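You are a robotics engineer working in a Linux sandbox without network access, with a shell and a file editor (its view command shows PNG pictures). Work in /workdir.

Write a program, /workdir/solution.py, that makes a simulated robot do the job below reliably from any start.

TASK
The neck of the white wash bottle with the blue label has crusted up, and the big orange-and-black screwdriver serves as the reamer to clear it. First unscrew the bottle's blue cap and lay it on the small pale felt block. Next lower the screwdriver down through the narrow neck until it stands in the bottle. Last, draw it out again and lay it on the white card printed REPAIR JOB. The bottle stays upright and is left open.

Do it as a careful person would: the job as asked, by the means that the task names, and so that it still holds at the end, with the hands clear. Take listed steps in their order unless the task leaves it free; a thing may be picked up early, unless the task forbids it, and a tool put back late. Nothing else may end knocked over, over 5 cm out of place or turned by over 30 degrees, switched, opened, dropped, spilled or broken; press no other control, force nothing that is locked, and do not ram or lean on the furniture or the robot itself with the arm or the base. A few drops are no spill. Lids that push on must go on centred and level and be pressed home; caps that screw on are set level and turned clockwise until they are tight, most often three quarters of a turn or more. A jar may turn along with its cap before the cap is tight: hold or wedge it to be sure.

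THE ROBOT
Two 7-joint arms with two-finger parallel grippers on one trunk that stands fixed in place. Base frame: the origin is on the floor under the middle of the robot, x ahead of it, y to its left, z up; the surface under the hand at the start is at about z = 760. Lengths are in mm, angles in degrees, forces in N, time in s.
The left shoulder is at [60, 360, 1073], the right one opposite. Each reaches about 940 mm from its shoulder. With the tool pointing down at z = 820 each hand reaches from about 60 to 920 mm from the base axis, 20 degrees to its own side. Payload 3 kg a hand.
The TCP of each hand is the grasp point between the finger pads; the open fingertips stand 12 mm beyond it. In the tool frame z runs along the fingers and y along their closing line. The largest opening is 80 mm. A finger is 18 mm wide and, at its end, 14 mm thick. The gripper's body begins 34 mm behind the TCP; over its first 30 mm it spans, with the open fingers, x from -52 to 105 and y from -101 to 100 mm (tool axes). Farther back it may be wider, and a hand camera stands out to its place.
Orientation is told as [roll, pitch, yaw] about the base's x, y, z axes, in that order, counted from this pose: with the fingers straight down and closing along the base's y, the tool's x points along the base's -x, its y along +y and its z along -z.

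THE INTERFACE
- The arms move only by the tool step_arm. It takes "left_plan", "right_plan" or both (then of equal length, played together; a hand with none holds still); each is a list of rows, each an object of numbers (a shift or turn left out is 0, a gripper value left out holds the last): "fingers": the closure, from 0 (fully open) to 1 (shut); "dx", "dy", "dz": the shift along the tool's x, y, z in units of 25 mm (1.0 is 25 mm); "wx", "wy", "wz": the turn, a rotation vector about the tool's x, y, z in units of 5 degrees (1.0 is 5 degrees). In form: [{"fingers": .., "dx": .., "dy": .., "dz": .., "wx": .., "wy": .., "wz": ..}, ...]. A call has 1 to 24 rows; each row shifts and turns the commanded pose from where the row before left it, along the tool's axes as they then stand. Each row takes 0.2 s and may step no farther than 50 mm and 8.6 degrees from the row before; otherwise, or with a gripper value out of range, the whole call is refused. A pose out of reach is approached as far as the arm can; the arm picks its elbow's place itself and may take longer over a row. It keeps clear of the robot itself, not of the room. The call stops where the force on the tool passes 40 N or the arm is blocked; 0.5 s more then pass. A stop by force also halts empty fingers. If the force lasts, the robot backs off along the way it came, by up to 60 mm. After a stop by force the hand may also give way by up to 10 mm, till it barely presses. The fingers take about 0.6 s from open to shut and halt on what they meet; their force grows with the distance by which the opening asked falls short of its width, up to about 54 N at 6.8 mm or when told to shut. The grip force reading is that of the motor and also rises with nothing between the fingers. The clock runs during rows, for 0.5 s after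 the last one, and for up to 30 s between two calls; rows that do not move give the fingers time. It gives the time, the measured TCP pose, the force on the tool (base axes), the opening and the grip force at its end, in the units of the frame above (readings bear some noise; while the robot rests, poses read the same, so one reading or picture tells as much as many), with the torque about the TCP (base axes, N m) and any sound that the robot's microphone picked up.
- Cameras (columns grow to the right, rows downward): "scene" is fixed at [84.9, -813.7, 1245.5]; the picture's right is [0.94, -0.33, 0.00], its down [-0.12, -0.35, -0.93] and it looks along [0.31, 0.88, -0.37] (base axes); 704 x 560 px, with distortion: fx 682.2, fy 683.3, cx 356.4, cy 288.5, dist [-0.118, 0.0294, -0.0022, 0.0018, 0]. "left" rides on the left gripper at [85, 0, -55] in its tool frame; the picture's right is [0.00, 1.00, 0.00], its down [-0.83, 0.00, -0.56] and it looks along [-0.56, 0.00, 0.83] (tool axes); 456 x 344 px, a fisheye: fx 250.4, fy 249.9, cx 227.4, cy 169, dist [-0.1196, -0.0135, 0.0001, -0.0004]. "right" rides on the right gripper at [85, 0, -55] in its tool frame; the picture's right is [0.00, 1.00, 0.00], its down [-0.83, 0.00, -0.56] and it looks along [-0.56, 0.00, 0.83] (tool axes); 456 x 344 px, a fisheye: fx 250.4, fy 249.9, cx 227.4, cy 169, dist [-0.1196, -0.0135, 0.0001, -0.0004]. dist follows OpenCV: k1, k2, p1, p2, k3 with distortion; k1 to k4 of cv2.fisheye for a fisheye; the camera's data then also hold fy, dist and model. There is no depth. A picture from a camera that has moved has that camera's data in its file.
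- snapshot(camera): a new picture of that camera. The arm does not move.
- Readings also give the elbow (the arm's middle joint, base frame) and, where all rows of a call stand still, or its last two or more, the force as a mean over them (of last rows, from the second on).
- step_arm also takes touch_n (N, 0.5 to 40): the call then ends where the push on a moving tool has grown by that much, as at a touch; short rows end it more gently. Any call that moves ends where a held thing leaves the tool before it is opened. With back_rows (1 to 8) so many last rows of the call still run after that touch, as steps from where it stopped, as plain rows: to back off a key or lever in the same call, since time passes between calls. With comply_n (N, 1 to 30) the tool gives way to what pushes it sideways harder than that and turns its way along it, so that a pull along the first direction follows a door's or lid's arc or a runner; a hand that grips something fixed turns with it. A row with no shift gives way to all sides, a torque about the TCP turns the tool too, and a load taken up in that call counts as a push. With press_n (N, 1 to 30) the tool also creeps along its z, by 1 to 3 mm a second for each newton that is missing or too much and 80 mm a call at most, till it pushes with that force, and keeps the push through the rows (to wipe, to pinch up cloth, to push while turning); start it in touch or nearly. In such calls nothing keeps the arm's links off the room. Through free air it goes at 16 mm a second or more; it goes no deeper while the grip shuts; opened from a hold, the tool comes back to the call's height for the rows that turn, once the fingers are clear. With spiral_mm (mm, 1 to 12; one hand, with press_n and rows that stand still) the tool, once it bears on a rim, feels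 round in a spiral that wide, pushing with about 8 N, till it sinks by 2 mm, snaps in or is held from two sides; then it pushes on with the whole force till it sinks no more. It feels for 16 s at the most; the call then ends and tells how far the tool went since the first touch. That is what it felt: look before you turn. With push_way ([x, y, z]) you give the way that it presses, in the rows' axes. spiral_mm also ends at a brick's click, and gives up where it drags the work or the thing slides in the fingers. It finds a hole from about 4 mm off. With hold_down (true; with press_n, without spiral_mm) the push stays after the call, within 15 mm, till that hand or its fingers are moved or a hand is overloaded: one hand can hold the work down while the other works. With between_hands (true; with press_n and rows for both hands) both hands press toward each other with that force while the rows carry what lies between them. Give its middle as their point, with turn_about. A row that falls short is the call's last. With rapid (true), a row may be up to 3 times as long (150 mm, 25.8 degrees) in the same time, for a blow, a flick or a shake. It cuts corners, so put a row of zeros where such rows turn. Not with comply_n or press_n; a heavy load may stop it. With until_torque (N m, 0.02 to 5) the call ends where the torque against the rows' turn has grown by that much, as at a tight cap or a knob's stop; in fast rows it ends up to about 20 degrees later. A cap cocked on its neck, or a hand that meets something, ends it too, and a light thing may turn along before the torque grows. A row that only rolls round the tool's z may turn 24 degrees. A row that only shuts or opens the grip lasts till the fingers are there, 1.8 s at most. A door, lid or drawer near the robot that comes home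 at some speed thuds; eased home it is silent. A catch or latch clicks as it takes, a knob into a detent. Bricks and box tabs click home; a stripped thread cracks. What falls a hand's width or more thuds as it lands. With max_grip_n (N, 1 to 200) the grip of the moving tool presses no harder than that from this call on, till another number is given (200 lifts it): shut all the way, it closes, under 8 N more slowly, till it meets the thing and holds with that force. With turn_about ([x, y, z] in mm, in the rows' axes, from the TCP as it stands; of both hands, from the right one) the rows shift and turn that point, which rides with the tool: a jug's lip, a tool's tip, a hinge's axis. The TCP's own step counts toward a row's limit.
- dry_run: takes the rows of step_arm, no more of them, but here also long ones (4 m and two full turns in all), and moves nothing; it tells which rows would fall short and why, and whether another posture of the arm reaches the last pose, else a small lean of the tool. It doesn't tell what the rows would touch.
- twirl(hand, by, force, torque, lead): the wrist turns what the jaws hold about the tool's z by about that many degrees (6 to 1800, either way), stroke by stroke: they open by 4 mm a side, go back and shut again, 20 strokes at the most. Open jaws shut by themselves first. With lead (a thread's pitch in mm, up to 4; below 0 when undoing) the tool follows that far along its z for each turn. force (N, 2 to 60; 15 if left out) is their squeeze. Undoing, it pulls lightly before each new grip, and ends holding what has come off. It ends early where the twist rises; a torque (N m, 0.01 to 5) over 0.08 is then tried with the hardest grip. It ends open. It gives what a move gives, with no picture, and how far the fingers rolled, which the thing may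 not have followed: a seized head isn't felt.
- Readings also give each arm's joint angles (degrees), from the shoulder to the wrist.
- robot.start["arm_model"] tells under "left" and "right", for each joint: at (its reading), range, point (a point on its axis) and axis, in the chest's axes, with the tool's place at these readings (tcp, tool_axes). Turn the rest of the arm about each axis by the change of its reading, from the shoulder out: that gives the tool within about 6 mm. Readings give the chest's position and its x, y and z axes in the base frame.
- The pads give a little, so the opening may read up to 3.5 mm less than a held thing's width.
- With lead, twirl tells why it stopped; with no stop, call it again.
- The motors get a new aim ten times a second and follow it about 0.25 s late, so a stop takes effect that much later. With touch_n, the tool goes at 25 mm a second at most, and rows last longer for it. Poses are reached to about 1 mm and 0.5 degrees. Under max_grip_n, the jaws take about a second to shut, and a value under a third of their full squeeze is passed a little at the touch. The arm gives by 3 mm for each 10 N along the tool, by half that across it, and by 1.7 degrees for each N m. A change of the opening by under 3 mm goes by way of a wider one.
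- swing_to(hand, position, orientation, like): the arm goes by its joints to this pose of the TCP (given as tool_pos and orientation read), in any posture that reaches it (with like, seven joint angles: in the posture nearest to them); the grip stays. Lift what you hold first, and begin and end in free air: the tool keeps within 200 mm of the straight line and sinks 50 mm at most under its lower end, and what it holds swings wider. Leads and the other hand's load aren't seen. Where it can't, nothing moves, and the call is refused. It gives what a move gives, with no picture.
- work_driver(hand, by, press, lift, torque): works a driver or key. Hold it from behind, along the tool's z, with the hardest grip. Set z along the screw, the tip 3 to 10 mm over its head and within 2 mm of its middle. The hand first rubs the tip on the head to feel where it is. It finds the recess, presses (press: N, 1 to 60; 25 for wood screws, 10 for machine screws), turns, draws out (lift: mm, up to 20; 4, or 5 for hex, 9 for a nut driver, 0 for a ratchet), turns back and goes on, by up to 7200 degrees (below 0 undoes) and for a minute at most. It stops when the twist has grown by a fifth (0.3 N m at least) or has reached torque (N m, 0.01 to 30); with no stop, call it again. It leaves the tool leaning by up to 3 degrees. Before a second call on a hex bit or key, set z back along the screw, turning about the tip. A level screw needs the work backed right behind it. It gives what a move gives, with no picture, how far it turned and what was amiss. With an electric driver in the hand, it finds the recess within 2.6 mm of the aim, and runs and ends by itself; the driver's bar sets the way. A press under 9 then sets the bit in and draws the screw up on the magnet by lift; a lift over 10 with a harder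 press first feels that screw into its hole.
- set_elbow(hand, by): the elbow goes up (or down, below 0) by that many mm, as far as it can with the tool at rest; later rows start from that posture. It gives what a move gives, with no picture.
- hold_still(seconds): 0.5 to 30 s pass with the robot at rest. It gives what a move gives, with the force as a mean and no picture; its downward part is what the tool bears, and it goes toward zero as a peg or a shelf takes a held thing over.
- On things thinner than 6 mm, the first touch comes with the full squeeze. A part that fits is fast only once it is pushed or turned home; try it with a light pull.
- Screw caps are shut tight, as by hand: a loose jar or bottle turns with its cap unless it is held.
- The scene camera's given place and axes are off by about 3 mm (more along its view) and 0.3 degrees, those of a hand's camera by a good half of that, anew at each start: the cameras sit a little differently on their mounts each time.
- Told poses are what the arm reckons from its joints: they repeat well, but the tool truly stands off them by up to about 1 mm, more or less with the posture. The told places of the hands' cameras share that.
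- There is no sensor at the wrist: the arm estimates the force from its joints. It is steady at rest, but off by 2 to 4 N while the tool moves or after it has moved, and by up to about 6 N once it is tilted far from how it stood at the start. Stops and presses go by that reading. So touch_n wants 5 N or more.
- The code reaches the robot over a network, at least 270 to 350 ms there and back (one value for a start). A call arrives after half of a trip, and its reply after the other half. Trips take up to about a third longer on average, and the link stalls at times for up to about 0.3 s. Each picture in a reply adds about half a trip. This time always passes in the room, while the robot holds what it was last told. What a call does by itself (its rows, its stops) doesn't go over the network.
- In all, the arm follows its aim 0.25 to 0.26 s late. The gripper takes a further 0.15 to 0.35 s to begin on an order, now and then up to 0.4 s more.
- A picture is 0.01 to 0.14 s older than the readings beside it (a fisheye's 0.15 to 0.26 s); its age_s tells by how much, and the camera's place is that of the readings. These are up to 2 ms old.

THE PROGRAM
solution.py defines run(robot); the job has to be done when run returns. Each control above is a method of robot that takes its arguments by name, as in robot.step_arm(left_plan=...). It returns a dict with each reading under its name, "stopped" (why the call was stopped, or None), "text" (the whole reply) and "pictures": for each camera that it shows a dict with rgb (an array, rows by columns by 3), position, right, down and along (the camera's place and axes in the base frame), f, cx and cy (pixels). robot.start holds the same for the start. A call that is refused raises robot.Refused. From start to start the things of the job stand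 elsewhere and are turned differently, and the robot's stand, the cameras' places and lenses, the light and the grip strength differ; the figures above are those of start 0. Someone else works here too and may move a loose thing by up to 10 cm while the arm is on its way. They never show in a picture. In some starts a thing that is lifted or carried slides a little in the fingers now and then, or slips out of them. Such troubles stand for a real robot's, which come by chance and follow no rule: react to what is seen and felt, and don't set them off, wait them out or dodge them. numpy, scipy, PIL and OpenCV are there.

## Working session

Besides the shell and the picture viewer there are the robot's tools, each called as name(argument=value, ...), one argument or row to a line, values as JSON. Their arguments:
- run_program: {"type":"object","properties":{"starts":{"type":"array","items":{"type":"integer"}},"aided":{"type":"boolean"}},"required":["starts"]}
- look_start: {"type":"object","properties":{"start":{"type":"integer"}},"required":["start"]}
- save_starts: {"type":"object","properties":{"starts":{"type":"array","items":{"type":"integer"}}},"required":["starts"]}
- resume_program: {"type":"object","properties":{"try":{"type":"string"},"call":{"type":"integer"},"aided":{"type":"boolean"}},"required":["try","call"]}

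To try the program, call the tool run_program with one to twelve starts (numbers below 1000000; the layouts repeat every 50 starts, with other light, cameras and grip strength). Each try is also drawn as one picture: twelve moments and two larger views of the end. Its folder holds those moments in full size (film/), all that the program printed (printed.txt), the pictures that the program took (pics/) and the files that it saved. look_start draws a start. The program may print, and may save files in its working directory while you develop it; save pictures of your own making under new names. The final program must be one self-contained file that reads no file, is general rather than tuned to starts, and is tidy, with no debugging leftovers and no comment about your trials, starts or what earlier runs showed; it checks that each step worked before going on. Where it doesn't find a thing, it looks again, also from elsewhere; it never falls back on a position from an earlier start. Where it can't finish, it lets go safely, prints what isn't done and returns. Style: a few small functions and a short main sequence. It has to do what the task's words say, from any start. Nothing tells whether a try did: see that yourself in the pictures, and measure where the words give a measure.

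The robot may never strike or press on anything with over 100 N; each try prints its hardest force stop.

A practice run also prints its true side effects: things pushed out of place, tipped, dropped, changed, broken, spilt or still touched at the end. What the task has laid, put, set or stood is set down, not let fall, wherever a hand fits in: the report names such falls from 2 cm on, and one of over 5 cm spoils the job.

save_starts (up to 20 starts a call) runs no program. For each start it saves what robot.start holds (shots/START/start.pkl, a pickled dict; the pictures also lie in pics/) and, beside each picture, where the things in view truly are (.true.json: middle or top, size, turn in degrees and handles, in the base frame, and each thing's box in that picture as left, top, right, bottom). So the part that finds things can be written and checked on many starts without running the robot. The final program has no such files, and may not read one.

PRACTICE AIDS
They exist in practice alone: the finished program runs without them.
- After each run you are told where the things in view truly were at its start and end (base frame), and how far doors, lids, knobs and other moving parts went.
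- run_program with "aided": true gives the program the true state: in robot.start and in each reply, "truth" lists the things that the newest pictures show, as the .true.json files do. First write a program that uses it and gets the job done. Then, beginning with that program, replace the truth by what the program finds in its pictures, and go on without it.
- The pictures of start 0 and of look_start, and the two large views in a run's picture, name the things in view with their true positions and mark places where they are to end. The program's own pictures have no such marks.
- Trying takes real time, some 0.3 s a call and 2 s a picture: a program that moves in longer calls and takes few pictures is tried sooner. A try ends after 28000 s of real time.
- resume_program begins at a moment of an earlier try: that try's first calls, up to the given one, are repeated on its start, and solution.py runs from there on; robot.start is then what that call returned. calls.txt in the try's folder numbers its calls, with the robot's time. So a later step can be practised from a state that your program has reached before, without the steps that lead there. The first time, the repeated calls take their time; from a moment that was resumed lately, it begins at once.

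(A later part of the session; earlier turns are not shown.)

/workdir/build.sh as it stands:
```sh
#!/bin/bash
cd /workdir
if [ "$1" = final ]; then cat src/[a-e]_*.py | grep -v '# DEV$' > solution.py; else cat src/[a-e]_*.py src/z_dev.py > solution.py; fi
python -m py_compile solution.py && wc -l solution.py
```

```bash
cd /workdir && cat src/c_solids.py src/d_arm.py
```

```text
# ---------------------------------------------------------------- what things are shaped like

# Rounded boxes in each thing's own frame, each as: middle x, y, z, half sizes, rounding.
BOXES = {
    "stand": [(60, 360, 900, 0, 0, 170, 80), (60, -360, 900, 0, 0, 170, 80),
              (30, 360, 760, 50, 40, 20, 50), (30, -360, 760, 50, 40, 20, 50),
              (-165, 0, 1150, 0, 0, 410, 40), (-130, 0, 1530, 30, 80, 20, 60)],
    "bath": [(0, 0, 63, 55, 89, 63, 0), (-35, 0, 134, 0, 0, 0, 10),           # the bath, and
             (0, -270, 41, 78, 116, 41, 0), (0, 270, 41, 66, 107, 41, 0),     # its neighbours
             (-45, 270, 91, 0, 0, 0, 12), (-165, -300, 0, 42, 78, 9, 0),
             (-155, 280, 0, 40, 78, 9, 0), (-20, 445, 0, 50, 45, 50, 0),
             (-140, 480, 0, 20, 85, 15, 0), (-250, 563, 0, 25, 25, 95, 0),
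             (152, -555, 0, 75, 95, 245, 0), (270, 0, 0, 25, 700, 175, 0),
             (270, 640, 0, 40, 40, 1500, 0)],
    "block": [(0, 0, 12.5, 30, 20, 12.5, 0)],
    "card": [(0, 0, 0, 64, 38, 2, 0)],
}
# Outlines of round things, each point as: z, radius.
OUTLINES = {
    "bottle": [(0, 30), (112, 30), (140, 16), (161, 16)],
    "cap": [(0, 16), (16, 16)],
    "driver": [(-102, 14), (-90, 16), (-45, 16), (-25, 13), (-2, 13), (1, 3), (102, 3)],
}
HAND = [(0, 0, -72, 14, 95, 32, 6), (-38, 0, -62, 11, 13, 15, 3), (92, 0, -65, 0, 0, 0, 22),
        (52, 0, -83, 25, 0, 8, 8), (0, 0, -190, 0, 0, 55, 50), (0, 62, -133, 0, 13, 0, 26),
        (0, -72, -122, 0, 23, 0, 12)]
# Balls round the forearm, each as: way back from the wrist, way out along its axis, radius.
FOREARM = [(300, 0, 60), (230, 0, 58), (160, 55, 42), (90, 80, 40), (0, 75, 55), (0, 0, 56)]
SIGHT = shift(85, 0, -55) @ turn(y=-28)  # the hand camera, along the middle of its free view


def fingers(opening):
    return [(0, side * (opening / 2 + out), z, 7, 5, 8, 2)
            for side in (-1, 1) for out, z in ((7, 2), (19, -24))]


def box_balls(boxes):
    """Balls (x, y, z, radius) that cover the boxes' surfaces."""
    balls = []
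    for box in np.array(boxes, float):
        grid = combinations(*(np.linspace(-h, h, int(np.ceil(h / 7)) + 1) for h in box[3:6])).T
        skin = grid[(abs(grid) >= box[3:6]).any(1)]
        balls.append(np.c_[skin + box[:3], [box[6]] * len(skin)])
    return np.vstack(balls)


def round_balls(name, at):
    """Balls along the axis of a round thing at a pose."""
    heights, radii = np.array(OUTLINES[name]).T
    along = np.linspace(heights[0] + 8, heights[-1] - 3, 2 + (heights[-1] - heights[0]) // 10)
    return np.c_[carry(at, along[:, None] * UP), np.interp(along, heights, radii)]


def distance(shape, at, points):
    """Signed distance from points to a shape (boxes or an outline) at a pose."""
    shape, local = np.array(shape, np.float32), np.float32((points - place(at)) @ at[:3, :3])
    if shape.shape[1] == 2:
        heights, radii = shape.T
        aside = np.hypot(local[..., 0], local[..., 1]) - np.interp(local[..., 2], heights, radii)
        beyond = np.maximum(heights[0] - local[..., 2], local[..., 2] - heights[-1])
        return signed([aside, beyond])
    return np.min([signed([abs(local[..., k] - box[k]) - box[k + 3] for k in range(3)]) - box[6]
                   for box in shape], 0)


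def signed(excess):
    """Signed distance to a box, from how far points lie beyond each pair of its faces."""
    return np.sqrt(sum(np.maximum(e, 0) ** 2 for e in excess)) + np.minimum(np.max(excess, 0), 0)


# ---------------------------------------------------------------- kinematics

class Chain:
    """One arm's joints. All methods take and give stacks of postures."""

    def __init__(self, model, chest):
        self.zero, self.points = np.array(model["at"]), np.array(model["point"]) + chest
        self.axes = np.array(model["axis"]) / length(model["axis"])[:, None]
        self.tool = pose(np.array(model["tcp"]) + chest, np.array(model["tool_axes"]).T)
        self.low, self.high = np.array(model["range"]).T
        self.low[3] += 30  # keep the elbow from straightening

    def forward(self, postures):
        """The tool's poses, and a point on each joint's axis with that axis."""
        frame, points, axes, changes = pose(), [], [], np.array(postures) - self.zero
        for point, direction, angles in zip(self.points, self.axes, changes.T):
            frame = frame @ pose(point) @ turn(*np.outer(direction, angles)) @ pose(-point)
            points.append(frame[:, :3, :3] @ point + place(frame))
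            axes.append(frame[:, :3, :3] @ direction)
        return frame @ self.tool, np.stack(points, 1), np.stack(axes, 1)

    def solve(self, postures, goals, rounds=6, relax=0):
        """Postures that reach the goals, and which do; relax eases them off the limits."""
        middle, half = (self.high + self.low) / 2, (self.high - self.low) / 2
        for left in range(rounds, 0, -1):
            tools, points, axes = self.forward(postures)
            error = np.c_[(place(goals) - place(tools)) / 300,
                          np.radians(rotation_vector(goals @ inverse(tools)))]
            columns = np.dstack([np.cross(axes, place(tools)[:, None] - points) / 300, axes])
            rows = columns.swapaxes(1, 2)
            wish = (-relax * (left > 4) * ((postures - middle) / half) ** 7)[..., None]
            step = wish + columns @ np.linalg.solve(rows @ columns + 1e-3 * np.eye(6),
                                                    error[..., None] - rows @ wish)
            step = np.degrees(step[..., 0] / np.maximum(1, abs(step).max(1) / 0.4))
            postures = np.clip(postures + step, self.low, self.high)
        return postures, length(error) < 0.005

    def leeway(self, postures):
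        return np.minimum(postures - self.low, self.high - postures).min(-1)

    def links(self, postures):
        """The tool's poses, and balls that cover the arm from the upper arm to the wrist."""
        tools, points, axes = self.forward(postures)
        shoulder, elbow, wrist = points[:, 1], points[:, 3], points[:, 5]
        fore = axes[:, 4] * np.sign(np.sum(axes[:, 4] * (wrist - elbow), 1))[:, None]
        balls = [(0.3 * shoulder + 0.7 * points[:, 2], 65),
                 (elbow - 50 * axes[:, 3], 62), (elbow + 50 * axes[:, 3], 62),
                 ((wrist + place(tools) - 207 * axis(tools)) / 2, 54)]
        balls += [(wrist - back * fore + out * axes[:, 5], radius) for back, out, radius in FOREARM]
        return tools, np.stack([np.c_[p, np.full(len(p), r)] for p, r in balls], 1)


# ---------------------------------------------------------------- planning

class Mishap(Exception):
    """A step did not go as planned; it may be tried again."""


class Blocked(Mishap):
    """No clear way was found for an arm."""


class Load(namedtuple("Load", "name hold")):
    """A thing between the fingers; hold is its pose in the tool's frame."""

    @property
    def width(self):
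        return 2 * np.interp(inverse(self.hold)[2, 3], *np.array(OUTLINES[self.name]).T)

    @property
    def by_handle(self):
        return self.width > 20


Plan = namedtuple("Plan", "cost planner choice route postures")
TALLEST = 925.0  # swings pass above everything that may stand on the bench
SPAN = 56  # how far the fingers open round the cap and the screwdriver
HAND_BALLS = box_balls(HAND)


def routes_to(contacts, entry, hover, leave):
    """A route is four tool poses joined by straight lines: entry, hover, contact and exit."""
    offsets = np.stack(np.broadcast_arrays(entry, hover, 0 * place(contacts), leave), -2)
    return pose(offsets) @ contacts[..., None, :, :]


def waypoints(routes):
    """The routes' poses, with two more on each line between them."""
    thirds = np.arange(3)[:, None] / 3 * np.diff(place(routes), axis=-2)[..., None, :]
    steps = (pose(thirds) @ routes[..., :-1, None, :, :]).reshape(routes.shape[:-3] + (-1, 4, 4))
    return np.concatenate([steps, routes[..., -1:, :, :]], -3)


def subdivide(postures, step):
    """The postures after the first one, with more between them to keep the steps short."""
    return np.vstack([np.linspace(a, b, int(abs(b - a).max() / step) + 2)[1:]
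                      for a, b in zip(postures, postures[1:])])


def crowding(gap):
    """The cost of having little room."""
    return np.where(gap < 3, np.inf, 0.05 * np.maximum(14 - gap, 0) ** 2)


class Planner:
    """Finds moves for one arm that keep clear of the things and of the other arm.

    The fingers and the load may come close to the thing named by onto. The other arm is taken
    to be in the postures beside, or else at its berth.
    """

    def __init__(self, arm, opening, load=None, onto=None, beside=None, floor=BENCH):
        self.arm, self.chain, self.load, self.onto, self.floor = arm, arm.chain, load, onto, floor
        self.fingers, other = box_balls(fingers(opening)), arm.other
        tools, links = other.chain.links(np.atleast_2d(other.berth if beside is None else beside))
        self.solids = {name: (BOXES.get(name) or OUTLINES[name], at)
                       for name, at in arm.cell.things.items() if name != "card"}
        self.solids.pop(load and load.name, None)
        if other.load:
            self.solids[other.load.name] = (OUTLINES[other.load.name], tools[0] @ other.load.hold)
        boxes = [(*ball[:3], 0, 0, 0, ball[3] + 10) for ball in np.vstack(links)]
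        self.solids["arm"] = (boxes, pose())
        self.solids.update(enumerate((HAND + fingers(80), tool) for tool in tools))

    def gap(self, points, radii=0, dip=0, ignoring=()):
        """How far each row of balls stays from everything, with the floor lowered by dip."""
        gaps = [distance(*solid, points)
                for name, solid in self.solids.items() if name not in ignoring]
        return (np.min(gaps + [points[..., 2] - self.floor + dip], 0) - radii).min(-1)

    def hand_gap(self, tools):
        """The room round the hand and its load at each pose; none if a finger grazes the bench."""
        parts = [(HAND_BALLS, 0), (self.fingers, 11, [self.onto])]
        parts += [(round_balls(*self.load), 25, [self.onto])] if self.load else []
        gaps = [self.gap(carry(tools, balls[:, :3]), balls[:, 3], *rest) for balls, *rest in parts]
        lowest = carry(tools, self.fingers[:, :3])[..., 2].min(-1)
        return np.where(lowest < BENCH + 4.5, -99, np.min(gaps, 0))

    def link_gap(self, postures, dip=0):
        links = self.chain.links(postures)[1]
        return self.gap(links[..., :3], links[..., 3] + 6, dip)

    def swing_gap(self, postures):
        tools = self.chain.forward(postures)[0]
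        off_shoulder = length((place(tools) - self.chain.points[1])[:, :2]) - 190
        return np.min([self.hand_gap(tools), self.link_gap(postures, 50), off_shoulder], 0)

    def plans(self, routes, costs):
        """Yield plans for those of the routes that the arm can take, the better ones first."""
        reach = length(place(routes[:, 2]) - 207 * axis(routes[:, 2]) - self.chain.points[1])
        rough = costs + np.where(reach > 810, np.inf, np.maximum(reach - 700, 0) / 30)
        for part in np.array_split(np.flatnonzero(np.isfinite(rough)), len(rough) // 500 + 1):
            rough[part] += crowding(self.hand_gap(routes[part, 2]))
        order = np.argsort(rough)[:min(np.isfinite(rough).sum(), 240)]
        for first in range(0, len(order), 24):
            batch = order[first:first + 24]
            stops = waypoints(routes[batch])
            postures, strain = self.follow(stops)
            totals = costs[batch] + crowding(self.hand_gap(stops).min(1)) + strain
            for i in np.argsort(totals)[:np.isfinite(totals).sum()]:
                yield Plan(totals[i], self, batch[i], routes[batch[i]], postures[i, ::3])

    def follow(self, stops, tries=14):
        """The easiest postures along each row of waypoints, and how hard they are."""
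        seeds = RNG.uniform((-90, -30, -70, 60, -150, 20, -170), (90, 60, 70, 160, 150, 150, 80),
                            (len(stops), tries, 7))
        seeds[:, 0], seeds[:, 1] = self.arm.posture, self.arm.rest
        stops = np.repeat(stops, tries, 0)
        posture, _ = self.chain.solve(seeds.reshape(-1, 7), stops[:, 6], 25, relax=0.4)
        posture, _ = self.chain.solve(posture, stops[:, 0])
        postures, fine = [], True
        for goals in stops.swapaxes(0, 1):
            posture, reached = self.chain.solve(posture, goals, 3)
            postures, fine = postures + [posture], fine & reached
        for entry in self.arm.dead_ends:
            fine = fine & (abs(postures[0] - entry).max(1) > 15)
        postures = np.stack(postures, 1)
        gaps = self.link_gap(postures.reshape(-1, 7)).reshape(len(stops), -1).min(1)
        strain = (crowding(gaps) + np.maximum(60 - gaps, 0) / 40
                  + crowding(self.chain.leeway(postures).min(1))
                  + length(postures[:, 0] - self.arm.posture) / 150
                  + length((postures[:, 6] - self.arm.rest) * (1, 1, 1, 0, 0.5, 0, 0)) / 100
                  + abs(np.diff(postures, axis=1)).max((1, 2)) / 15)
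        strain = np.where(fine, strain, np.inf).reshape(-1, tries)
        return postures[strain.argmin(1) + tries * np.arange(len(strain))], strain.min(1)

    def way(self, goal):
        """Postures to swing through, from the present one to the goal."""
        ends, rest = np.array([self.arm.posture, goal]), self.arm.rest
        tools, outward = self.chain.forward(ends)[0], np.sign(self.chain.points[1, 1])
        steps = (shift(z=120), shift(y=200 * outward), shift(y=100 * outward, z=100))
        aside = np.array([self.chain.solve(ends, step @ tools, 10)[0] for step in steps])
        ways = [[via for via in vias if via is not None] for vias in
                product([None, *aside[:, 0]], [None, rest], [None, *aside[:, 1]])]
        detours = (aside[0].mean(0) + rest) / 2 + RNG.normal(0, 35, (60, 7))
        ways += [[via] for via in np.clip(detours, self.chain.low + 10, self.chain.high - 10)]
        ways = sorted(([ends[0], *way, goal] for way in ways),
                      key=lambda way: length(np.diff(way, axis=0)).sum())
        at_ends = self.swing_gap(ends) - 3
        for way in ways:
            postures = subdivide(way, 3)
            wanted = (at_ends + length(postures[:, None] - ends) / 2).min(1)
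            if (self.swing_gap(postures) >= np.minimum(wanted, 25)).all():
                return subdivide(way, 70)
        raise Blocked(f"there is no clear way for the {self.arm.name} arm")

    def viewpoints(self, targets, far, tilts, bearing=0, ignoring=()):
        """Yield plans that give the camera, tilted from straight down, a view of the targets."""
        yaw, tilt, back = combinations(range(0, 360, 20), tilts, (far, 1.2 * far))
        cameras = pose(np.mean(targets, 0)) @ turn(z=yaw + bearing) @ turn(y=tilt) @ DOWN
        cameras = cameras @ shift(z=-back)
        share = np.linspace(0.1, 1, 30)[:, None, None]
        rays = share * place(cameras)[:, None, None] + (1 - share) * np.array(targets)
        hidden = self.gap(rays.reshape(len(rays), -1, 3), 0, 0, ignoring) < 4
        costs = 3 * np.sin(np.radians(yaw)) ** 2 + abs(abs(tilt) - abs(tilts[0])) / 10 + back / 50
        tools = cameras @ inverse(SIGHT)
        costs += np.maximum(40 - self.hand_gap(tools), 0) / 8
        costs[hidden | (place(tools)[:, 2] < TALLEST + 40)] = np.inf
        return self.plans(routes_to(tools, 0, 0, 0), costs)


def cheapest(plans, what):
    plans = [plan for plan in plans if plan]
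    if not plans:
        raise Blocked(f"there is no way to {what}")
    return min(plans, key=lambda plan: plan[0])


# ---------------------------------------------------------------- the robot

class Arm:
    """One arm: its readings, its checked moves, its load and its way back into free air."""

    def __init__(self, cell, name):
        self.cell, self.name, start = cell, name, cell.robot.start
        self.chain = Chain(start["arm_model"][name], np.array(start["chest position"]))
        self.rest = np.array([-15, -25, 0, 115, 0, 85, 0.0])
        self.load, self.way_out = None, []
        self.entry, self.dead_ends = self.rest, []  # entry postures: the last, and those to avoid

    @property
    def other(self):
        return next(arm for arm in self.cell.arms if arm is not self)

    @property
    def pose(self):
        rotation = Rotation.from_euler("xyz", self.read("orientation"), degrees=True).as_matrix()
        return pose(self.read("tool_pos"), rotation) @ DOWN

    @property
    def posture(self):
        return self.read("joint angles")

    @property
    def berth(self):
        """Where the arm waits while the other one works; a load is not carried about for that."""
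        return self.posture if self.load else self.rest

    @property
    def opening(self):
        return float(self.read("gripper_width"))

    def read(self, what):
        return np.array(self.cell.reading[f"{self.name}_{what}"], float)

    def look(self):
        reply = self.cell.robot.snapshot(camera=self.name)
        keep(self, reply)  # DEV
        return View(reply["pictures"][self.name], self.cell.things.get("bath"))

    def command(self, rows, **options):
        for first in range(0, len(rows), 24):
            plan = {f"{self.name}_plan": rows[first:first + 24]}
            self.cell.reading = self.cell.robot.step_arm(**plan, **options)
            if self.cell.reading["stopped"]:
                break
        return self.cell.reading["stopped"]

    def slide(self, goal, step=30, **options):
        """Move the tool in a straight line; with touch_n, tell whether it touched something."""
        change = inverse(self.pose) @ goal
        spin = rotation_vector(change)
        if length(place(change)) < 0.8 and length(spin) < 0.4:
            return False
        count = int(max(length(place(change)) / step, length(spin) / 6)) + 1
        rows = [np.r_[place(change) @ turn(*spin * k / count)[:3, :3] / 25, spin / 5] / count
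                for k in range(count)]
        keys = ("dx", "dy", "dz", "wx", "wy", "wz")
        stopped = self.command([dict(zip(keys, map(float, row))) for row in rows], **options)
        miss = inverse(self.pose) @ goal
        log('slide', self, goal, miss, stopped)  # DEV
        self.check_load()
        if stopped and "force" in stopped and "touch_n" in options:
            return True
        if stopped or length(place(miss)) > 5 or length(rotation_vector(miss)) > 2.5:
            self.dead_ends.append(self.entry)
            raise Mishap(f"the {self.name} hand fell short: {stopped or 'out of reach'}")
        return False

    def swing(self, goal):
        """Go by the joints to a posture, high over the bench."""
        if abs(goal - self.posture).max() < 5:
            return
        low, high = (Planner(self, self.opening, self.load, None, self.other.posture, floor)
                     for floor in (BENCH, TALLEST))
        if low.swing_gap([goal])[0] < 0:
            raise Blocked(f"something is in the {self.name} arm's way")
        for posture in high.way(goal):
            tool = self.chain.forward([posture])[0][0]
            angles = Rotation.from_matrix((tool @ DOWN)[:3, :3]).as_euler("xyz", degrees=True)
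            try:
                self.cell.reading = self.cell.robot.swing_to(
                    hand=self.name, position=place(tool).tolist(), orientation=angles.tolist(),
                    like=posture.tolist())
            except self.cell.robot.Refused as refusal:
                log('refused', self, refusal, self.posture, posture, self.other.posture)  # DEV
                self.dead_ends.append(goal)
                raise Blocked(f"the {self.name} arm cannot swing: {refusal}") from None
            log('swing', self, tool, posture, self.cell.reading["stopped"])  # DEV
            self.check_load()
            if self.cell.reading["stopped"]:
                raise Mishap(f"the {self.name} arm stopped: {self.cell.reading['stopped']}")

    def swing_alone(self, goal):
        """Swing to the goal and send the other arm to its berth, in whichever order is clear."""
        self.other.leave()
        there, away = (self, goal), (self.other, self.other.berth)
        for moves in ([away, there], [there, away], [(self, self.rest), away, there]):
            try:
                for arm, posture in moves:
                    arm.swing(posture)
                return
            except Blocked:
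                continue
        raise Blocked("the arms cannot get past each other")

    def enter(self, plan, alone=True):
        """Go to the plan's entry pose."""
        log('enter', self, plan)  # DEV
        self.leave()
        (self.swing_alone if alone else self.swing)(plan.postures[0])
        self.entry, self.way_out = plan.postures[0], [plan.route[0]]

    def leave(self):
        """Go back into free air the way the hand came; if that leaves it low, go straight up."""
        while self.way_out:
            self.slide(self.way_out.pop())
        self.slide(shift(z=max(TALLEST + 30 - place(self.pose)[2], 0)) @ self.pose)

    def open(self, opening):
        self.load = None
        if abs(self.opening - opening) > 3:
            self.command([{"fingers": max(1 - opening / 80, 0)}])

    def grip(self, width, force):
        """Close on a thing, and let go again if it does not feel as wide as it should."""
        opening = self.opening
        self.command([{"fingers": 1}], max_grip_n=force)
        log('grip', self.name, self.opening)  # DEV
        if not width - 5 < self.opening < width + 7:
            self.open(opening)
            raise Mishap(f"the {self.name} hand did not get its grip")

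    def check_load(self):
        if self.load and self.opening < 0.8 * self.load.width - 3.6:
            name, self.load = self.load.name, None
            self.cell.fallen.add(name)
            raise Mishap(f"the {name} slipped out of the {self.name} hand")


SURVEY = [(-210, (260, 70, -100, -290)), (-250, (440, 340, 165, -15, -195, -385)),
          (-120, (430, 160, -130, -420)), (110, (300, 0, -300))]  # rows of spots round the bath
SUMMITS = {"bottle": 150, "block": 15}  # how high to look for things


class Cell:
    """The robot, where things were last seen, and the states of those that are still trusted."""

    def __init__(self, robot):
        self.robot, self.reading = robot, robot.start
        self.things, self.states, self.first_views = {"stand": pose()}, {}, {}
        self.fallen = set()  # things that slipped out of a hand and have not been set down since
        self.arms = [Arm(self, "left"), Arm(self, "right")]

    def carrier(self, name):
        return next((arm for arm in self.arms if arm.load and arm.load.name == name), None)

    def doubt(self, *names):
        for name in names:
            self.states.pop(name, None)
            self.first_views.pop(name, None)

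    def find(self, name, views, low, high):
        fit = recognise(name, views, low, high, self.things.get(name))
        if fit:
            self.things[name], self.states[name] = fit
            self.first_views.setdefault(name, views[-1])
        if fit and fit[1] == "standing":
            self.things["bottle"], self.states["bottle"] = shift(*place(fit[0])[:2], BENCH), "open"
        return fit

    def see(self, name, view):
        """Look for a thing near its last place. The lean of a standing one needs two views."""
        views = [self.first_views[name], view] if self.states.get(name) == "standing" else [view]
        spot = place(self.things[name])
        if not self.find(name, views, spot - 130, spot + 130):
            self.doubt(name)

    def confirm(self, name, view):
        self.see(name, view)
        if name not in self.states:
            raise Mishap(f"the {name} is not to be seen where it was")

    def view_of(self, spot, far, tilts):
        """A picture of a spot from the hand that is better placed, an empty one if possible."""
        plans = [next(Planner(arm, 80, arm.load).viewpoints([spot], far, tilts), None)
                 for arm in self.arms]
        empty = [plan for plan in plans if plan and not plan.planner.load]
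        plan = cheapest(empty or plans, "look at the bench")
        plan.planner.arm.enter(plan)
        return plan.planner.arm.look()

    def search(self, names, spots, region, far, tilts):
        """Look at spot after spot until all the named things are found in the region."""
        views = []
        for spot in spots:
            try:
                views.append(self.view_of(spot, far, tilts))
            except Blocked:
                log('search blocked', spot)  # DEV
                continue
            names = [name for name in names if not self.find(name, views, *region)]
            if not names:
                return
        raise Mishap("cannot find the " + " or the ".join(names))

    def need(self, *names):
        """Search for those of the things that are neither trusted nor carried."""
        if "bath" not in self.states:
            spots = [(x, y, 880) for y in (200, 0, 400) for x in (590, 830, 700)]
            self.search(["bath"], spots, ((380, -250), (1050, 450)), 360, (-15, -30, -45))
        names = [name for name in names if name not in self.states and not self.carrier(name)]
        if names:
            bath = place(self.things["bath"])
            spots = [place(self.things[name]) + (0, 0, SUMMITS.get(name, 0))
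                     for name in names if name in self.things]
            spots += [bath + (x, y, 15) for x, ys in SURVEY for y in ys]
            self.search(names, spots, (bath - (330, 620, 0), bath + (240, 620, 0)), 320,
                        (-10, -25, 10, -40))
```

```bash
cd /workdir && cat src/e_job.py src/z_dev.py
```

```text
# ---------------------------------------------------------------- ways to take and to put things

Ways = namedtuple("Ways", "routes costs holds")  # a hold is the gripped thing's pose in the tool
CAP_FOOT = 145  # height over the bench of the cap on the bottle
TWIRL_HOLD = DOWN @ shift(z=-14.5)


def level(vectors):
    flat = vectors * (1, 1, 0)
    return flat / length(flat)[..., None]


def bottle_holds(cell):
    """Ways to steady the bottle from the side, with the hand's camera on top."""
    yaw, height, pitch = combinations(range(-120, 121, 10), (62, 54, 70), (2, 6))
    tools = pose(place(cell.things["bottle"])) @ shift(z=height) @ turn(z=yaw + 180)
    tools = tools @ turn(y=-90 - pitch) @ shift(z=-6)
    back = -level(axis(tools))
    return Ways(routes_to(tools, 130 * back + 165 * UP, 55 * back, 55 * back),
                pitch / 3 + abs(height - 60) / 10, None)


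def cap_twirls(cell):
    cap = pose(place(cell.things["bottle"]) + CAP_FOOT * UP) @ turn(z=np.arange(0, 360, 15))
    return Ways(routes_to(cap @ inverse(TWIRL_HOLD), 110 * UP, 60 * UP, 70 * UP),
                np.zeros(len(cap)), None)


def cap_grasps(cell):
    yaw, lean = combinations(range(0, 360, 15), (0, 12, -12))
    holds = turn(y=lean) @ TWIRL_HOLD @ shift(z=-abs(lean) / 8)
    tools = pose(place(cell.things["cap"])) @ turn(z=yaw) @ inverse(holds)
    return Ways(routes_to(tools, 185 * UP, 70 * UP, 185 * UP), abs(lean) / 6, holds)


def cap_puts(cell, load):
    yaw, lean, along = combinations(range(0, 360, 15), (0, 7, -7, 14, -14), (0, 8, -8))
    caps = cell.things["block"] @ shift(along, 0, 25 + 16 * np.sin(np.radians(abs(lean))))
    tools = caps @ turn(z=yaw) @ turn(y=lean) @ inverse(load.hold)
    return Ways(routes_to(tools, 170 * UP, 75 * UP, 90 * UP), abs(lean) / 4 + abs(along) / 4, None)


def driver_holds(along, pitch, depth=0):
    """Holds and their costs, by the gripped point on the axis and the angle from the tool's z."""
    near_bottle = np.maximum(along + abs(pitch) - 70, 0) / 3
    costs = np.where(along < 0, abs(along + 50) / 12 + near_bottle, 6 + along / 30)
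    near_end = np.maximum(abs(along) - 80, 0)
    costs = costs + near_end + abs(abs(pitch) - 75) / 20 + 2 * (pitch < 0) + depth / 3
    return shift(z=depth) @ turn(y=pitch) @ shift(z=-along), costs


def standing_grasps(cell):
    along, pitch, spin = combinations((-50, -62, -40), (-60, -75, -88), range(0, 360, 15))
    driver, (holds, costs) = cell.things["driver"], driver_holds(along, pitch)
    tools = facing(driver, (1e6, 0, 0)) @ turn(z=spin) @ inverse(holds)
    back = -level(axis(tools))
    routes = routes_to(tools, 110 * back + 70 * UP, 60 * back, -135 * axis(driver))
    return Ways(routes, costs, holds)


def lying_grasps(cell, grips):
    """Fingers that stand aside of the screwdriver, or askew, draw it to them as they close."""
    along, pitch, roll, aside, skew, depth = grips
    holds, costs = driver_holds(along, pitch, depth)
    driver, balls = facing(cell.things["driver"], 1e6 * UP), round_balls("driver", pose())
    grip = driver @ shift(y=aside, z=along)
    drawn = pose(place(grip)) @ turn(z=skew) @ pose(-place(grip)) @ grip @ shift(z=-along)
    path = np.hstack([carry(at, balls[:, :3]) for at in ((driver + drawn) / 2, drawn)])
    gaps = Planner(cell.arms[0], SPAN).gap(path, np.tile(balls[:, 3], 2), 100, ["driver"])
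    fine = ((gaps > 2) | (abs(aside) + abs(skew) <= 5)) & (abs(along) >= 15)
    tools = drawn @ turn(z=roll + 180 * (pitch < 0)) @ inverse(holds)
    costs = costs + abs(roll) / 8 + abs(aside) / 20 + abs(skew) / 5
    return Ways(routes_to(tools, 190 * UP, 80 * UP, 190 * UP), np.where(fine, costs, np.inf), holds)


def tight_grips(cell):
    """Grips for wide open fingers in a tight place: drawn by chance, then bettered step by step."""
    low, high = np.array([(-88, -121, -10, -30, -30, 2), (88, 121, 10, 30, 30, 8)])
    planner = Planner(cell.arms[0], 80)

    def costs(grips):
        ways = lying_grasps(cell, grips.T)
        return ways.costs - 2 * np.minimum(planner.hand_gap(ways.routes[:, 2]), 7)

    draws = RNG.uniform(low, high, (150, 120, 6))
    for spread in np.geomspace(0.1, 0.015, 10):
        best = np.take_along_axis(draws, np.argmin([*map(costs, draws)], 0)[None, :, None], 0)
        draws = best + RNG.normal(0, spread, (12, 120, 6)) * (high - low) * (1, 0.4, 1, 1, 1, 1)
        draws = np.vstack([best, np.clip(draws, low, high)])
    return best[0].T


def grasps(cell, name):
    """Yield openings of the fingers, the usual one first, each with its ways to take a thing."""
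    if name == "cap":
        yield SPAN, lambda: cap_grasps(cell)
    elif cell.states[name] == "standing":
        yield SPAN, lambda: standing_grasps(cell)
    else:
        plain = combinations((*range(-80, -19, 10), 15, 35, 55, 70, 82),
                             (*range(41, 122, 10), *range(-121, -40, 10)),
                             (0, 7, -7), (0, 5, -5), [0], (2, 6))
        yield SPAN, lambda: lying_grasps(cell, plain)
        tight = tight_grips(cell)
        yield 80, lambda: lying_grasps(cell, tight)


def driver_stands(cell, load):
    drivers = pose(place(cell.things["bottle"])) @ turn(z=np.arange(0, 360, 15)) @ STANDING
    tools = drivers @ inverse(load.hold)
    return Ways(routes_to(tools, 165 * UP, 122 * UP, -50 * level(axis(tools))),
                np.full(len(tools), 0 if load.by_handle else np.inf), None)


def driver_puts(cell, load):
    yaw, roll, along, aside = combinations(range(0, 360, 15), (0, 180), (18, 0), (0, 12, -12))
    drivers = cell.things["card"] @ turn(z=yaw) @ shift(along, aside, 2) @ LYING @ turn(z=roll)
    across = abs(np.sin(np.radians(yaw)))
    return Ways(routes_to(drivers @ inverse(load.hold), 190 * UP, 80 * UP, 100 * UP),
                4 * across + (18 - along) * (0.1 + across) / 2 + abs(aside) / 6, None)


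def bench_puts(cell, load):
    """Ways to lay a load on a free part of the bench, with room round it for the next grip."""
    x, y, yaw, roll = combinations(
        range(-280, -99, 20), range(-400, 401, 25), range(0, 360, 20), (0, 180))
    spots = cell.things["bath"] @ shift(x, y) @ turn(z=yaw)
    spots = spots @ (LYING if load.name == "driver" else pose()) @ turn(z=roll)
    balls, planner = round_balls(load.name, pose()), Planner(cell.arms[0], SPAN, load)
    points, thick = carry(spots, balls[:, :3]), balls[:, 3] > 14
    free = ((planner.gap(points, balls[:, 3], 100) > 6)
            & (distance(BOXES["card"], cell.things["card"], points).min(1) > 20)
            & (points[..., 0].min(1) > cell.things["bath"][0, 3] - DEPTH + 25))
    room = np.minimum(planner.gap(points[:, thick], 20, 100),
                      planner.gap(points[:, thick] + 80 * UP, 70, 100))
    costs = np.maximum(30 - room, 0) / 3 + length(place(spots) - place(cell.things[load.name])) / 80
    best = np.argsort(np.where(free, costs, np.inf))[:min(free.sum(), 1000)]
    tools = spots[best] @ inverse(load.hold)
    return Ways(routes_to(tools, 190 * UP, 60 * UP, 100 * UP), costs[best], None)


PUTS = {"block": cap_puts, "bottle": driver_stands, "card": driver_puts, "bench": bench_puts}
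SQUEEZES = {"bottle": 40, "cap": 40, "driver": 200}


def put_plans(arm, load, onto):
    return Planner(arm, SPAN, load, onto).plans(*PUTS[onto](arm.cell, load)[:2])


def plan_pick(cell, name, onto):
    """The best way for either hand to pick a thing up so that it can then put it in its place."""
    for opening, make_ways in grasps(cell, name):
        ways, options = make_ways(), []
        for arm in (arm for arm in cell.arms if not arm.load):
            tried = []
            for plan in Planner(arm, opening).plans(ways.routes, ways.costs):
                load = Load(name, ways.holds[plan.choice])
                if not any(np.allclose(load.hold, hold) for hold in tried):
                    tried.append(load.hold)
                    detour = onto == "bottle" and not load.by_handle
                    put = next(put_plans(arm, load, "bench" if detour else onto), None)
                    options.append(put and (plan.cost + put.cost, plan, load, opening, make_ways))
                if len(tried) >= (2 if any(options) else 12):
                    break
        if any(options):
            break
    return cheapest(options, f"pick up the {name}")[1:]


def plan_twirl(arm, twirls, hold):
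    """A plan to twirl the cap beside the hand that steadies the bottle, or None."""
    if Planner(arm, 40, beside=hold.postures[2]).hand_gap(twirls.routes[:, 2]).min() <= 3:
        return None
    planner = Planner(arm, SPAN, beside=hold.postures[::2])
    return next(planner.plans(twirls.routes, twirls.costs), None)


def plan_unscrewing(cell):
    """Plans for one hand to steady the bottle and for the other to twirl the cap."""
    holds, twirls, options = bottle_holds(cell), cap_twirls(cell), []
    for twirler in cell.arms:
        put = next(put_plans(twirler, Load("cap", TWIRL_HOLD), "block"), None)
        in_the_way = np.maximum(-holds.routes[:, 2, 1, 2] * np.sign(twirler.chain.points[1, 1]), 0)
        plans = Planner(twirler.other, 80).plans(holds.routes, holds.costs + 4 * in_the_way)
        for hold in islice(plans, 20):
            twirl = plan_twirl(twirler, twirls, hold)
            if twirl:
                options.append((hold.cost + twirl.cost + (put.cost if put else 99), hold, twirl))
                break
    return cheapest(options, "unscrew the cap")[1:]


def plan_reaming(arm):
    """Plans to stand the screwdriver in the bottle, and for the other hand's camera to watch."""
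    neck_and_handle = place(arm.cell.things["bottle"]) + np.outer((150, 300), UP)
    for plan in islice(put_plans(arm, arm.load, "bottle"), 10):
        bearing = np.degrees(np.arctan2(plan.route[2, 1, 1], plan.route[2, 0, 1]))
        views = Planner(arm.other, 80, beside=plan.postures[1]).viewpoints(
            neck_and_handle, 250, (-55, 55, -45, 45, -65, 65), bearing, ("bottle", "driver"))
        for view in islice(views, 5):
            around = Planner(arm, SPAN, arm.load, "bottle", view.postures[0])
            if min(around.hand_gap(plan.route).min(), around.link_gap(plan.postures).min()) > 12:
                return plan, view
    raise Blocked("there is no way to lower the screwdriver into the bottle")


def renewed(plan, ways):
    """The plan's route after a new look, if it is still much the same and still clear."""
    route = ways.routes[plan.choice]
    change = inverse(plan.route[2]) @ route[2]
    if length(place(change)) > 15 or length(rotation_vector(change)) > 12:
        raise Mishap("a thing has moved")
    if plan.planner.hand_gap(waypoints(route)).min() < -0.5:
        raise Mishap("a thing is in the hand's way")
    return route


# ---------------------------------------------------------------- picking up and putting down

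def approach(plan, name, make_ways):
    """Go down to the plan's hover pose, looking at the thing on the way; return the route.

    Close up, a load hides too much for a second look.
    """
    arm = plan.planner.arm
    arm.enter(plan)
    for _ in range(1 if arm.load else 2):
        arm.cell.confirm(name, arm.look())
        route = renewed(plan, make_ways())
        arm.slide(route[1])
    return route


def pick_up(cell, name, onto):
    """Grip and lift a thing that is to go onto another one; return the arm that holds it."""
    cell.need(name)
    plan, load, opening, make_ways = plan_pick(cell, name, onto)
    arm = plan.planner.arm
    arm.open(opening)
    route = approach(plan, name, make_ways)
    arm.way_out.append(route[1])
    cell.doubt(name)
    if arm.slide(route[2], 5, touch_n=10):
        raise Mishap(f"the {arm.name} hand met something on its way to the {name}")
    arm.grip(load.width, SQUEEZES[name])
    arm.load, arm.way_out = load, [route[3]]
    arm.leave()
    return arm


def lower(arm, route):
    """Lower the load until it rests, then let go and draw back."""
    name = arm.load.name
    arm.way_out.append(route[1])
    touched = (arm.slide(shift(z=6) @ route[2], 5, touch_n=6)
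               or arm.slide(shift(z=-13) @ route[2], 1.2, touch_n=5))
    log('lower', arm.name, touched, place(arm.pose)[2] - place(route[2])[2])  # DEV
    if not touched or place(arm.pose)[2] > place(route[2])[2] + 14:
        raise Mishap(f"the {name} did not come to rest where it should")
    arm.cell.things[name] = arm.pose @ arm.load.hold
    arm.cell.fallen.discard(name)
    arm.open(SPAN)
    arm.way_out.pop()
    arm.slide(route[3])


def set_aside(arm):
    name = arm.load.name
    plan = cheapest(islice(put_plans(arm, arm.load, "bench"), 1), f"lay the {name} down")
    arm.enter(plan)
    arm.slide(plan.route[1])
    lower(arm, plan.route)
    arm.cell.see(name, arm.look())


def fetch(cell, name, onto):
    """A plan to put a thing in its place, once it is in a hand.

    If it cannot get there as it is held, it is laid on the bench and taken anew.
    """
    for _ in range(3):
        arm = cell.carrier(name) or pick_up(cell, name, onto)
        cell.need(onto)
        plan = next(put_plans(arm, arm.load, onto), None)
        if plan:
            return plan
        set_aside(arm)
    raise Blocked(f"there is no way to bring the {name} to the {onto}")


def put(cell, name, onto):
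    """Lay a thing in its place and return a picture of it there."""
    plan = fetch(cell, name, onto)
    arm = plan.planner.arm
    lower(arm, approach(plan, onto, lambda: PUTS[onto](cell, arm.load)))
    return arm.look()


def gauge_neck(cell, view):
    """Correct the bottle's place across a slanting view; along it, the last place is the surer."""
    last = cell.things["bottle"]
    cell.confirm("bottle", view)
    ray = level(place(last) - view.eye)
    depth = place(cell.things["bottle"] - last) @ ray
    if abs(depth) > 12:
        cell.doubt("bottle")
        raise Mishap("the bottle has moved")
    cell.things["bottle"] = pose(-depth * ray) @ cell.things["bottle"]


def gauge_load(arm, *views):
    """Measure how the screwdriver has slid and turned between the pads."""
    look = LOOKS["driver"]["lying"]._replace(spread=(6, 1.5, 4, 2.5, 7, 4))
    held = arm.pose @ arm.load.hold
    found, score = refine("driver", look, held, views, arm.pose)
    log('gauge', arm, found, score); aid('gauge', 'driver', found)  # DEV
    if score < 0.35:
        back_off(arm.cell)
        set_aside(arm)
        raise Mishap("the screwdriver is not to be seen in the hand")
    arm.load = Load("driver", inverse(arm.pose) @ facing(found, 1e6 * held[:3, 0]))


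def lies_on(cell, name, state, onto, within):
    """Whether a thing is seen near the middle of another one, and did not just fall there."""
    cell.need(name)
    offset = place(inverse(cell.things[onto]) @ cell.things[name])[:2]
    in_place = cell.states.get(name) == state and (abs(offset) < within).all()
    return in_place and name not in cell.fallen


# ---------------------------------------------------------------- the job

def steady_bottle(cell, hold, twirl):
    """Grip the bottle with one hand, and bring the other one over its cap."""
    holder, twirler = hold.planner.arm, twirl.planner.arm
    holder.open(80)
    holder.enter(hold)
    cell.confirm("bottle", holder.look())
    holder.slide(renewed(hold, bottle_holds(cell))[1])
    twirler.open(SPAN)
    twirler.enter(twirl, alone=False)
    holder.way_out.append(holder.pose)
    for back in (55, 36, 18, 0):
        cell.confirm("bottle", twirler.look())
        route = renewed(hold, bottle_holds(cell))
        holder.slide(pose(back / 55 * (place(route[1]) - place(route[2]))) @ route[2], 12)
        holder.way_out[-1] = route[3]
    holder.grip(60, SQUEEZES["bottle"])
    twirler.slide(renewed(twirl, cap_twirls(cell))[1])
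    cell.confirm("bottle", twirler.look())
    return holder, twirler


def unscrew_cap(cell):
    """Twirl the cap off and lift it, then let go of the bottle."""
    hold, twirl = plan_unscrewing(cell)
    holder, twirler = steady_bottle(cell, hold, twirl)
    route = renewed(twirl, cap_twirls(cell))
    twirler.slide(route[1])
    twirler.way_out.append(route[3])
    twirler.slide(route[2], 15)
    twirler.grip(32, SQUEEZES["cap"])
    cell.reading = cell.robot.twirl(hand=twirler.name, by=-900, force=SQUEEZES["cap"], lead=-3)
    log('twirl', cell.reading["text"][-200:], twirler.opening)  # DEV
    twirler.way_out = [shift(z=70) @ twirler.pose]
    cell.doubt("bottle")
    if "come off" not in cell.reading["text"]:
        raise Mishap("the cap has not come off")
    twirler.load, cell.things["cap"] = Load("cap", TWIRL_HOLD), twirler.pose @ TWIRL_HOLD
    twirler.leave()
    holder.open(65)  # the bottle settles between the fingers before they leave it
    holder.open(80)
    holder.leave()
    cell.see("bottle", twirler.look())


def open_bottle(cell):
    if not cell.carrier("cap"):
        unseen = [name for name in ("block", "driver", "card") if name not in cell.things]
        cell.need("bottle", *unseen)
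        if cell.states["bottle"] == "shut":
            unscrew_cap(cell)
    lay_cap(cell)


def lay_cap(cell):
    if not lies_on(cell, "cap", "on block", "block", (24, 14)):
        cell.see("cap", put(cell, "cap", "block"))
        if not lies_on(cell, "cap", "on block", "block", (24, 14)):
            raise Mishap("the cap is not on the block")


def stand_driver(cell):
    """Line the screwdriver up with the neck, lower it till it stands, and let go of it."""
    arm = fetch(cell, "driver", "bottle").planner.arm
    plan, watch = plan_reaming(arm)
    arm.enter(plan)
    arm.other.enter(watch, alone=False)
    arm.slide(plan.route[1])
    for _ in range(2):
        view = arm.other.look()
        gauge_neck(cell, view)
        gauge_load(arm, view, arm.look())
        route = renewed(plan, driver_stands(cell, arm.load))
        arm.slide(route[1])
    cell.doubt("bottle")
    lower(arm, route)
    cell.reading = cell.robot.hold_still(seconds=1)
    cell.see("driver", arm.other.look())
    cell.need("driver")
    if cell.states["driver"] != "standing":
        raise Mishap("the screwdriver does not stand in the bottle")


def lay_driver(cell):
    if not lies_on(cell, "driver", "lying", "card", (45, 28)):
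        view = put(cell, "driver", "card")
        cell.see("driver", view)
        cell.see("card", view)
        cell.need("card")
        if not lies_on(cell, "driver", "lying", "card", (45, 28)):
            raise Mishap("the screwdriver is not on the card")


def look_over(cell):
    """Take a last look at everything, and put right what is out of place."""
    cell.doubt("bottle", "cap", "driver", "card")
    cell.need("bottle", "cap", "driver", "card")
    lay_cap(cell)
    lay_driver(cell)


def back_off(cell):
    """Let go of whatever is gripped but not carried, and draw both hands into free air."""
    for arm in sorted(cell.arms, key=lambda arm: -place(arm.pose)[2]):
        if not arm.load:
            arm.open(80 if arm.opening > 57 else SPAN)
        arm.leave()


def stand_down(cell):
    """Lay down what is still carried, and raise both hands clear of the bench."""
    back_off(cell)
    for arm in cell.arms:
        if arm.load:
            set_aside(arm)
    cell.arms[0].leave()
    cell.arms[0].swing_alone(cell.arms[0].rest)


def attempt(cell, what, step, tries=9):
    """Do a step. After a mishap back off and try again, after two with a new look at things."""
    for failures in range(tries):
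        try:
            if failures % 4 == 0:
                for arm in cell.arms:
                    arm.dead_ends.clear()
            if failures:
                back_off(cell)
            if failures > 1:
                cell.doubt("bottle", "cap", "block", "driver", "card")
            step(cell)
            log('done', step.__name__, cell.reading["t"])  # DEV
            return True
        except (Mishap, cell.robot.Refused) as mishap:
            print(f"While trying to {what}: {mishap}.")
    return False


def run(robot):
    cell = Cell(robot)
    steps = [("unscrew the cap and lay it on the felt block", open_bottle),
             ("stand the screwdriver in the bottle", stand_driver),
             ("draw the screwdriver out and lay it on the card", lay_driver),
             ("see that everything is still in its place", look_over)]
    while steps and attempt(cell, *steps[0]):
        steps.pop(0)
    if not attempt(cell, "draw back with empty hands", stand_down):
        steps.append(("draw back with empty hands", stand_down))
    print("Not done: " + "; ".join(what for what, _ in steps) if steps else "Done.")


import pickle as _pickle, time as _time
_KEPT = []
_T0 = _time.process_time()
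def _f(x):
    if isinstance(x, Arm): return x.name[0].upper()
    if isinstance(x, np.ndarray) and x.shape == (4, 4): return '[%.1f %.1f %.1f | %s]' % (*place(x), ' '.join('%.0f' % a for a in rotation_vector(x)))
    if isinstance(x, np.ndarray): return '[' + ' '.join('%.0f' % a for a in x) + ']'
    if isinstance(x, (float, np.floating)): return '%.2f' % x
    return str(x)
_LOG = []
def log(kind, *a):
    if kind == 'slide':
        arm, goal, miss, stopped = a
        a = (arm, place(goal), 'miss', length(place(miss)), length(rotation_vector(miss)), arm.posture, 'F', arm.read('wrist_force'), stopped or '')
    if kind == 'swing':
        arm, tool, posture, stopped = a
        a = (arm, place(tool), arm.posture, 'off', abs(arm.posture - posture).max(), stopped or '')
    if kind == 'enter':
        arm, plan = a
        a = (arm, 'cost', plan.cost, plan.route[2], 'gap', plan.planner.hand_gap(waypoints(plan.route)).min(), 'links', plan.planner.link_gap(plan.postures).min(), plan.postures[2])
    if kind == 'gauge':
        arm, found, score = a
        a = (arm, found, score, 'hold', inverse(arm.pose) @ found, 'was', arm.load.hold)
    _LOG.append('%5.1f %s %s' % (_time.process_time() - _T0, kind, ' '.join(map(_f, a))))
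    with open('log.txt', 'a') as f: f.write(_LOG[-1] + '\n')
_NAMES = dict(bottle='board wash bottle', cap='blue bottle cap', block='felt polishing block', driver='cross screwdriver', card='index card', bath='steel ultrasonic bath')
_TRUE = {}
def keep(arm, reply):
    truth = {t['name']: t for t in reply.get('truth') or []}
    _TRUE.update({n: truth[k] for n, k in _NAMES.items() if k in truth})
    _KEPT.append(dict(cam=arm.name, pic=dict(reply['pictures'][arm.name]), now={k: v for k, v in arm.cell.reading.items() if k not in ('pictures', 'truth')},
                      truth={n: truth[k] for n, k in _NAMES.items() if k in truth}, true_all=dict(_TRUE), things=dict(arm.cell.things), states=dict(arm.cell.states),
                      loads={a.name: a.load and tuple(a.load) for a in arm.cell.arms}, asked=[]))
    log('look', len(_KEPT) - 1, arm, 't', arm.cell.reading['t'])
def true_fit(name, T):
    t = T[name]; at = shift(*t['centre'][:2], BENCH)
    if name == 'bottle':
        shut = 'cap' not in T or length(np.subtract(T['cap']['centre'], t['centre']) - (0, 0, 74)) < 6
        return at, 'shut' if shut else 'open'
    if name == 'cap': return (at @ shift(z=25), 'on block') if t['centre'][2] > 785 else (at, 'on bench')
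    if name == 'bath': return at, 'shut'
    if name == 'driver' and t['centre'][2] > 880:
        h, b = np.array(t['handles'][0]), np.array([*T['bottle']['centre'][:2], 917]); d = (b - h) / length(b - h)
        return pose(b) @ turn(*np.degrees(np.cross(-UP, d))) @ DOWN, 'standing'
    at = at @ turn(z=t['yaw'])
    return (at @ LYING if name == 'driver' else at), 'lying'
def aid(kind, name, found):
    _KEPT[-1]['asked'].append((kind, name, found))
    t = _KEPT[-1]['truth'].get(name)
    if t: log('   true', {k: v for k, v in t.items() if k != 'name'})
    return 1.0 if t else 0
_recognise = recognise
def recognise(name, views, low, high, last):
    fit = _recognise(name, views, low, high, last)
    _KEPT[-1]['asked'].append(('confirm' if high[0] - low[0] < 270 else 'search', name, fit))
    if name not in _KEPT[-1]['truth']: return fit
    at, state = true_fit(name, _TRUE)
    if fit and length(place(fit[0]) - place(at)) < 8 and fit[1] == state: log('   err', np.round(place(fit[0]) - place(at), 1).tolist())
    elif fit or high[0] - low[0] < 270: log('   WRONG', name, at, state, _TRUE[name])
    return fit
_run, _print = run, print
def print(*a):
    log('PRINT', *a); _print(*a)
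def run(robot):
    try: _run(robot)
    finally: _pickle.dump(_KEPT, open('shots.pkl', 'wb'))
```

```bash
cd /workdir && ./build.sh && cat dev/seed42.txt >> solution.py && python -m py_compile solution.py && sed -n 50,64p runs/030_start42/calls.txt | cut -c1-200; cat dev/lg.sh dev/chk.py
```

```text
1372 solution.py
50 123.8 s snapshot
51 125.9 s step_arm
52 128.9 s swing_to
53 131.4 s swing_to
54 133.9 s swing_to
55 135.8 s swing_to
56 136.2 s snapshot
57 144.5 s swing_to
58 144.8 s snapshot
59 151.7 s snapshot
60 158.1 s step_arm
61 158.9 s snapshot
62 165.9 s step_arm
63 166.9 s snapshot
64 173.8 s step_arm
#!/bin/bash
# summary of runs
for d in /workdir/runs/$1*; do echo "== ${d##*/} $(grep -c ' look ' $d/log.txt) looks, $(grep ' done ' $d/log.txt | awk '{printf "%s ", $4}')"; grep -h -E "PRINT|WRONG|refused|blocked" $d/log.txt | grep -v "PRINT Done" | cut -c1-${2:-200}; grep -h -A12 Traceback $d/printed.txt; done
# per try: the picture with the screwdriver standing, the one after laying it down, and the closing look
import sys,glob,re,cv2,numpy as np
rows=[]
for d in sorted(sum([glob.glob(f'/workdir/runs/{r}*') for r in sys.argv[1:]],[])):
    calls=[l.split() for l in open(d+'/calls.txt')]; calls=[(int(c[0]),c[3]) for c in calls if len(c)>3 and c[0].isdigit()]
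    snaps=[n for n,k in calls if k=='snapshot']; holds=[n for n,k in calls if k=='hold_still']
    files=dict(zip(snaps,[f for f in sorted(glob.glob(d+'/pics/*.png')) if '/000_' not in f]))
    pick=[min(n for n in snaps if n>holds[-1])] if holds else [snaps[-3]]
    pick+=snaps[-2:]
    ims=[]
    for n in pick:
        im=cv2.imread(files[n])[:300]; cv2.putText(im,f'{d.split("start")[-1]}:{n}',(3,18),0,.6,(0,255,255),2); ims.append(im)
    rows.append(np.hstack(ims))
cv2.imwrite('/workdir/dev/o.png',np.vstack(rows))
```

resume_program(
  try="030_start42",
  call=58,
  aided=true,
)

```text
start 42: the program ran to its end; ended at 380 s after 109 calls; force stops 0; side effects: none; picture: runs/035_start42/film.png
truly, at the start (base frame, mm): board wash bottle middle [316.0, 35.0, 839.0], turned 10.0 degrees; felt polishing block middle [303.0, 355.0, 772.0], turned -58.0 degrees; cross screwdriver middle [434.0, 137.0, 775.0], turned 89.0 degrees; wash bottle top [316.0, 35.0, 764.0], turned 10.0 degrees; index card middle [354.0, -98.0, 761.0], turned 178.0 degrees; blue screen heater middle [580.0, -200.0, 800.0], turned 90.0 degrees; screen heater key middle [504.0, -230.0, 788.0], slid to -0.0 (shut 0.0, open 2.0); curing box lid middle [580.0, 340.0, 836.0], turned to -0.0 degrees (shut 0.0, open 105.0); mics drawer middle [727.0, -443.0, 944.0], slid to 0.0 (shut 0.0, open 95.0); ultrasonic bath lid middle [579.0, 70.0, 883.0], turned to -0.0 degrees (shut 0.0, open 105.0); blue screen heater plug middle [823.0, -200.0, 860.0], turned -90.0 degrees; cracked screen middle [415.0, -230.0, 768.0], turned 94.0 degrees; curing box key middle [516.0, 310.0, 785.0], slid to -0.0 (shut 0.0, open 2.0); red broken phone middle [415.0, -230.0, 763.0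], turned 94.0 degrees; white UV curing box middle [580.0, 340.0, 794.0], turned 90.0 degrees; cameras drawer middle [727.0, -443.0, 866.0], slid to 0.0 (shut 0.0, open 95.0)
truly, at the end (base frame, mm): board wash bottle middle [317.0, 35.0, 839.0], turned 10.0 degrees; felt polishing block middle [303.0, 355.0, 772.0], turned -58.0 degrees; cross screwdriver middle [367.0, -86.0, 775.0], turned 29.0 degrees; wash bottle top [317.0, 35.0, 764.0], turned 10.0 degrees; index card middle [354.0, -98.0, 761.0], turned 178.0 degrees; mics drawer middle [727.0, -443.0, 944.0], slid to 0.0 (shut 0.0, open 95.0); ports drawer middle [727.0, -526.0, 944.0], slid to 0.0 (shut 0.0, open 95.0)
truly, parts that move: screen heater key slides from 0 (shut) to 2 (open) mm: -0 at the start, -0 to -0 on the way, -0 at the end; curing box lid turns from 0 (shut) to 105 (open) degrees: -0 at the start, -0 to -0 on the way, -0 at the end; mics drawer slides from 0 (shut) to 95 (open) mm: 0 at the start, 0 to 0 on the way, 0 at the end; ultrasonic bath lid turns from 0 (shut) to 105 (open) degrees: -0 at the start, -0 to -0 on the way, -0 at the end; curing box key slides from 0 (shut) to 2 (open) mm: -0 at the start, -0 to -0 on the way, -0 at the end; cameras drawer slides from 0 (shut) to 95 (open) mm: 0 at the start, 0 to 0 on the way, 0 at the end; ultrasonic bath key slides from 0 (shut) to 2 (open) mm: -0 at the start, -0 to -0 on the way, -0 at the end; ports drawer slides from 0 (shut) to 95 (open) mm: 0 at the start, 0 to 0 on the way, 0 at the end
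While trying to stand the screwdriver in the bottle: the left hand did not get its grip.
While trying to stand the screwdriver in the bottle: the driver slipped out of the left hand.
Done.
```

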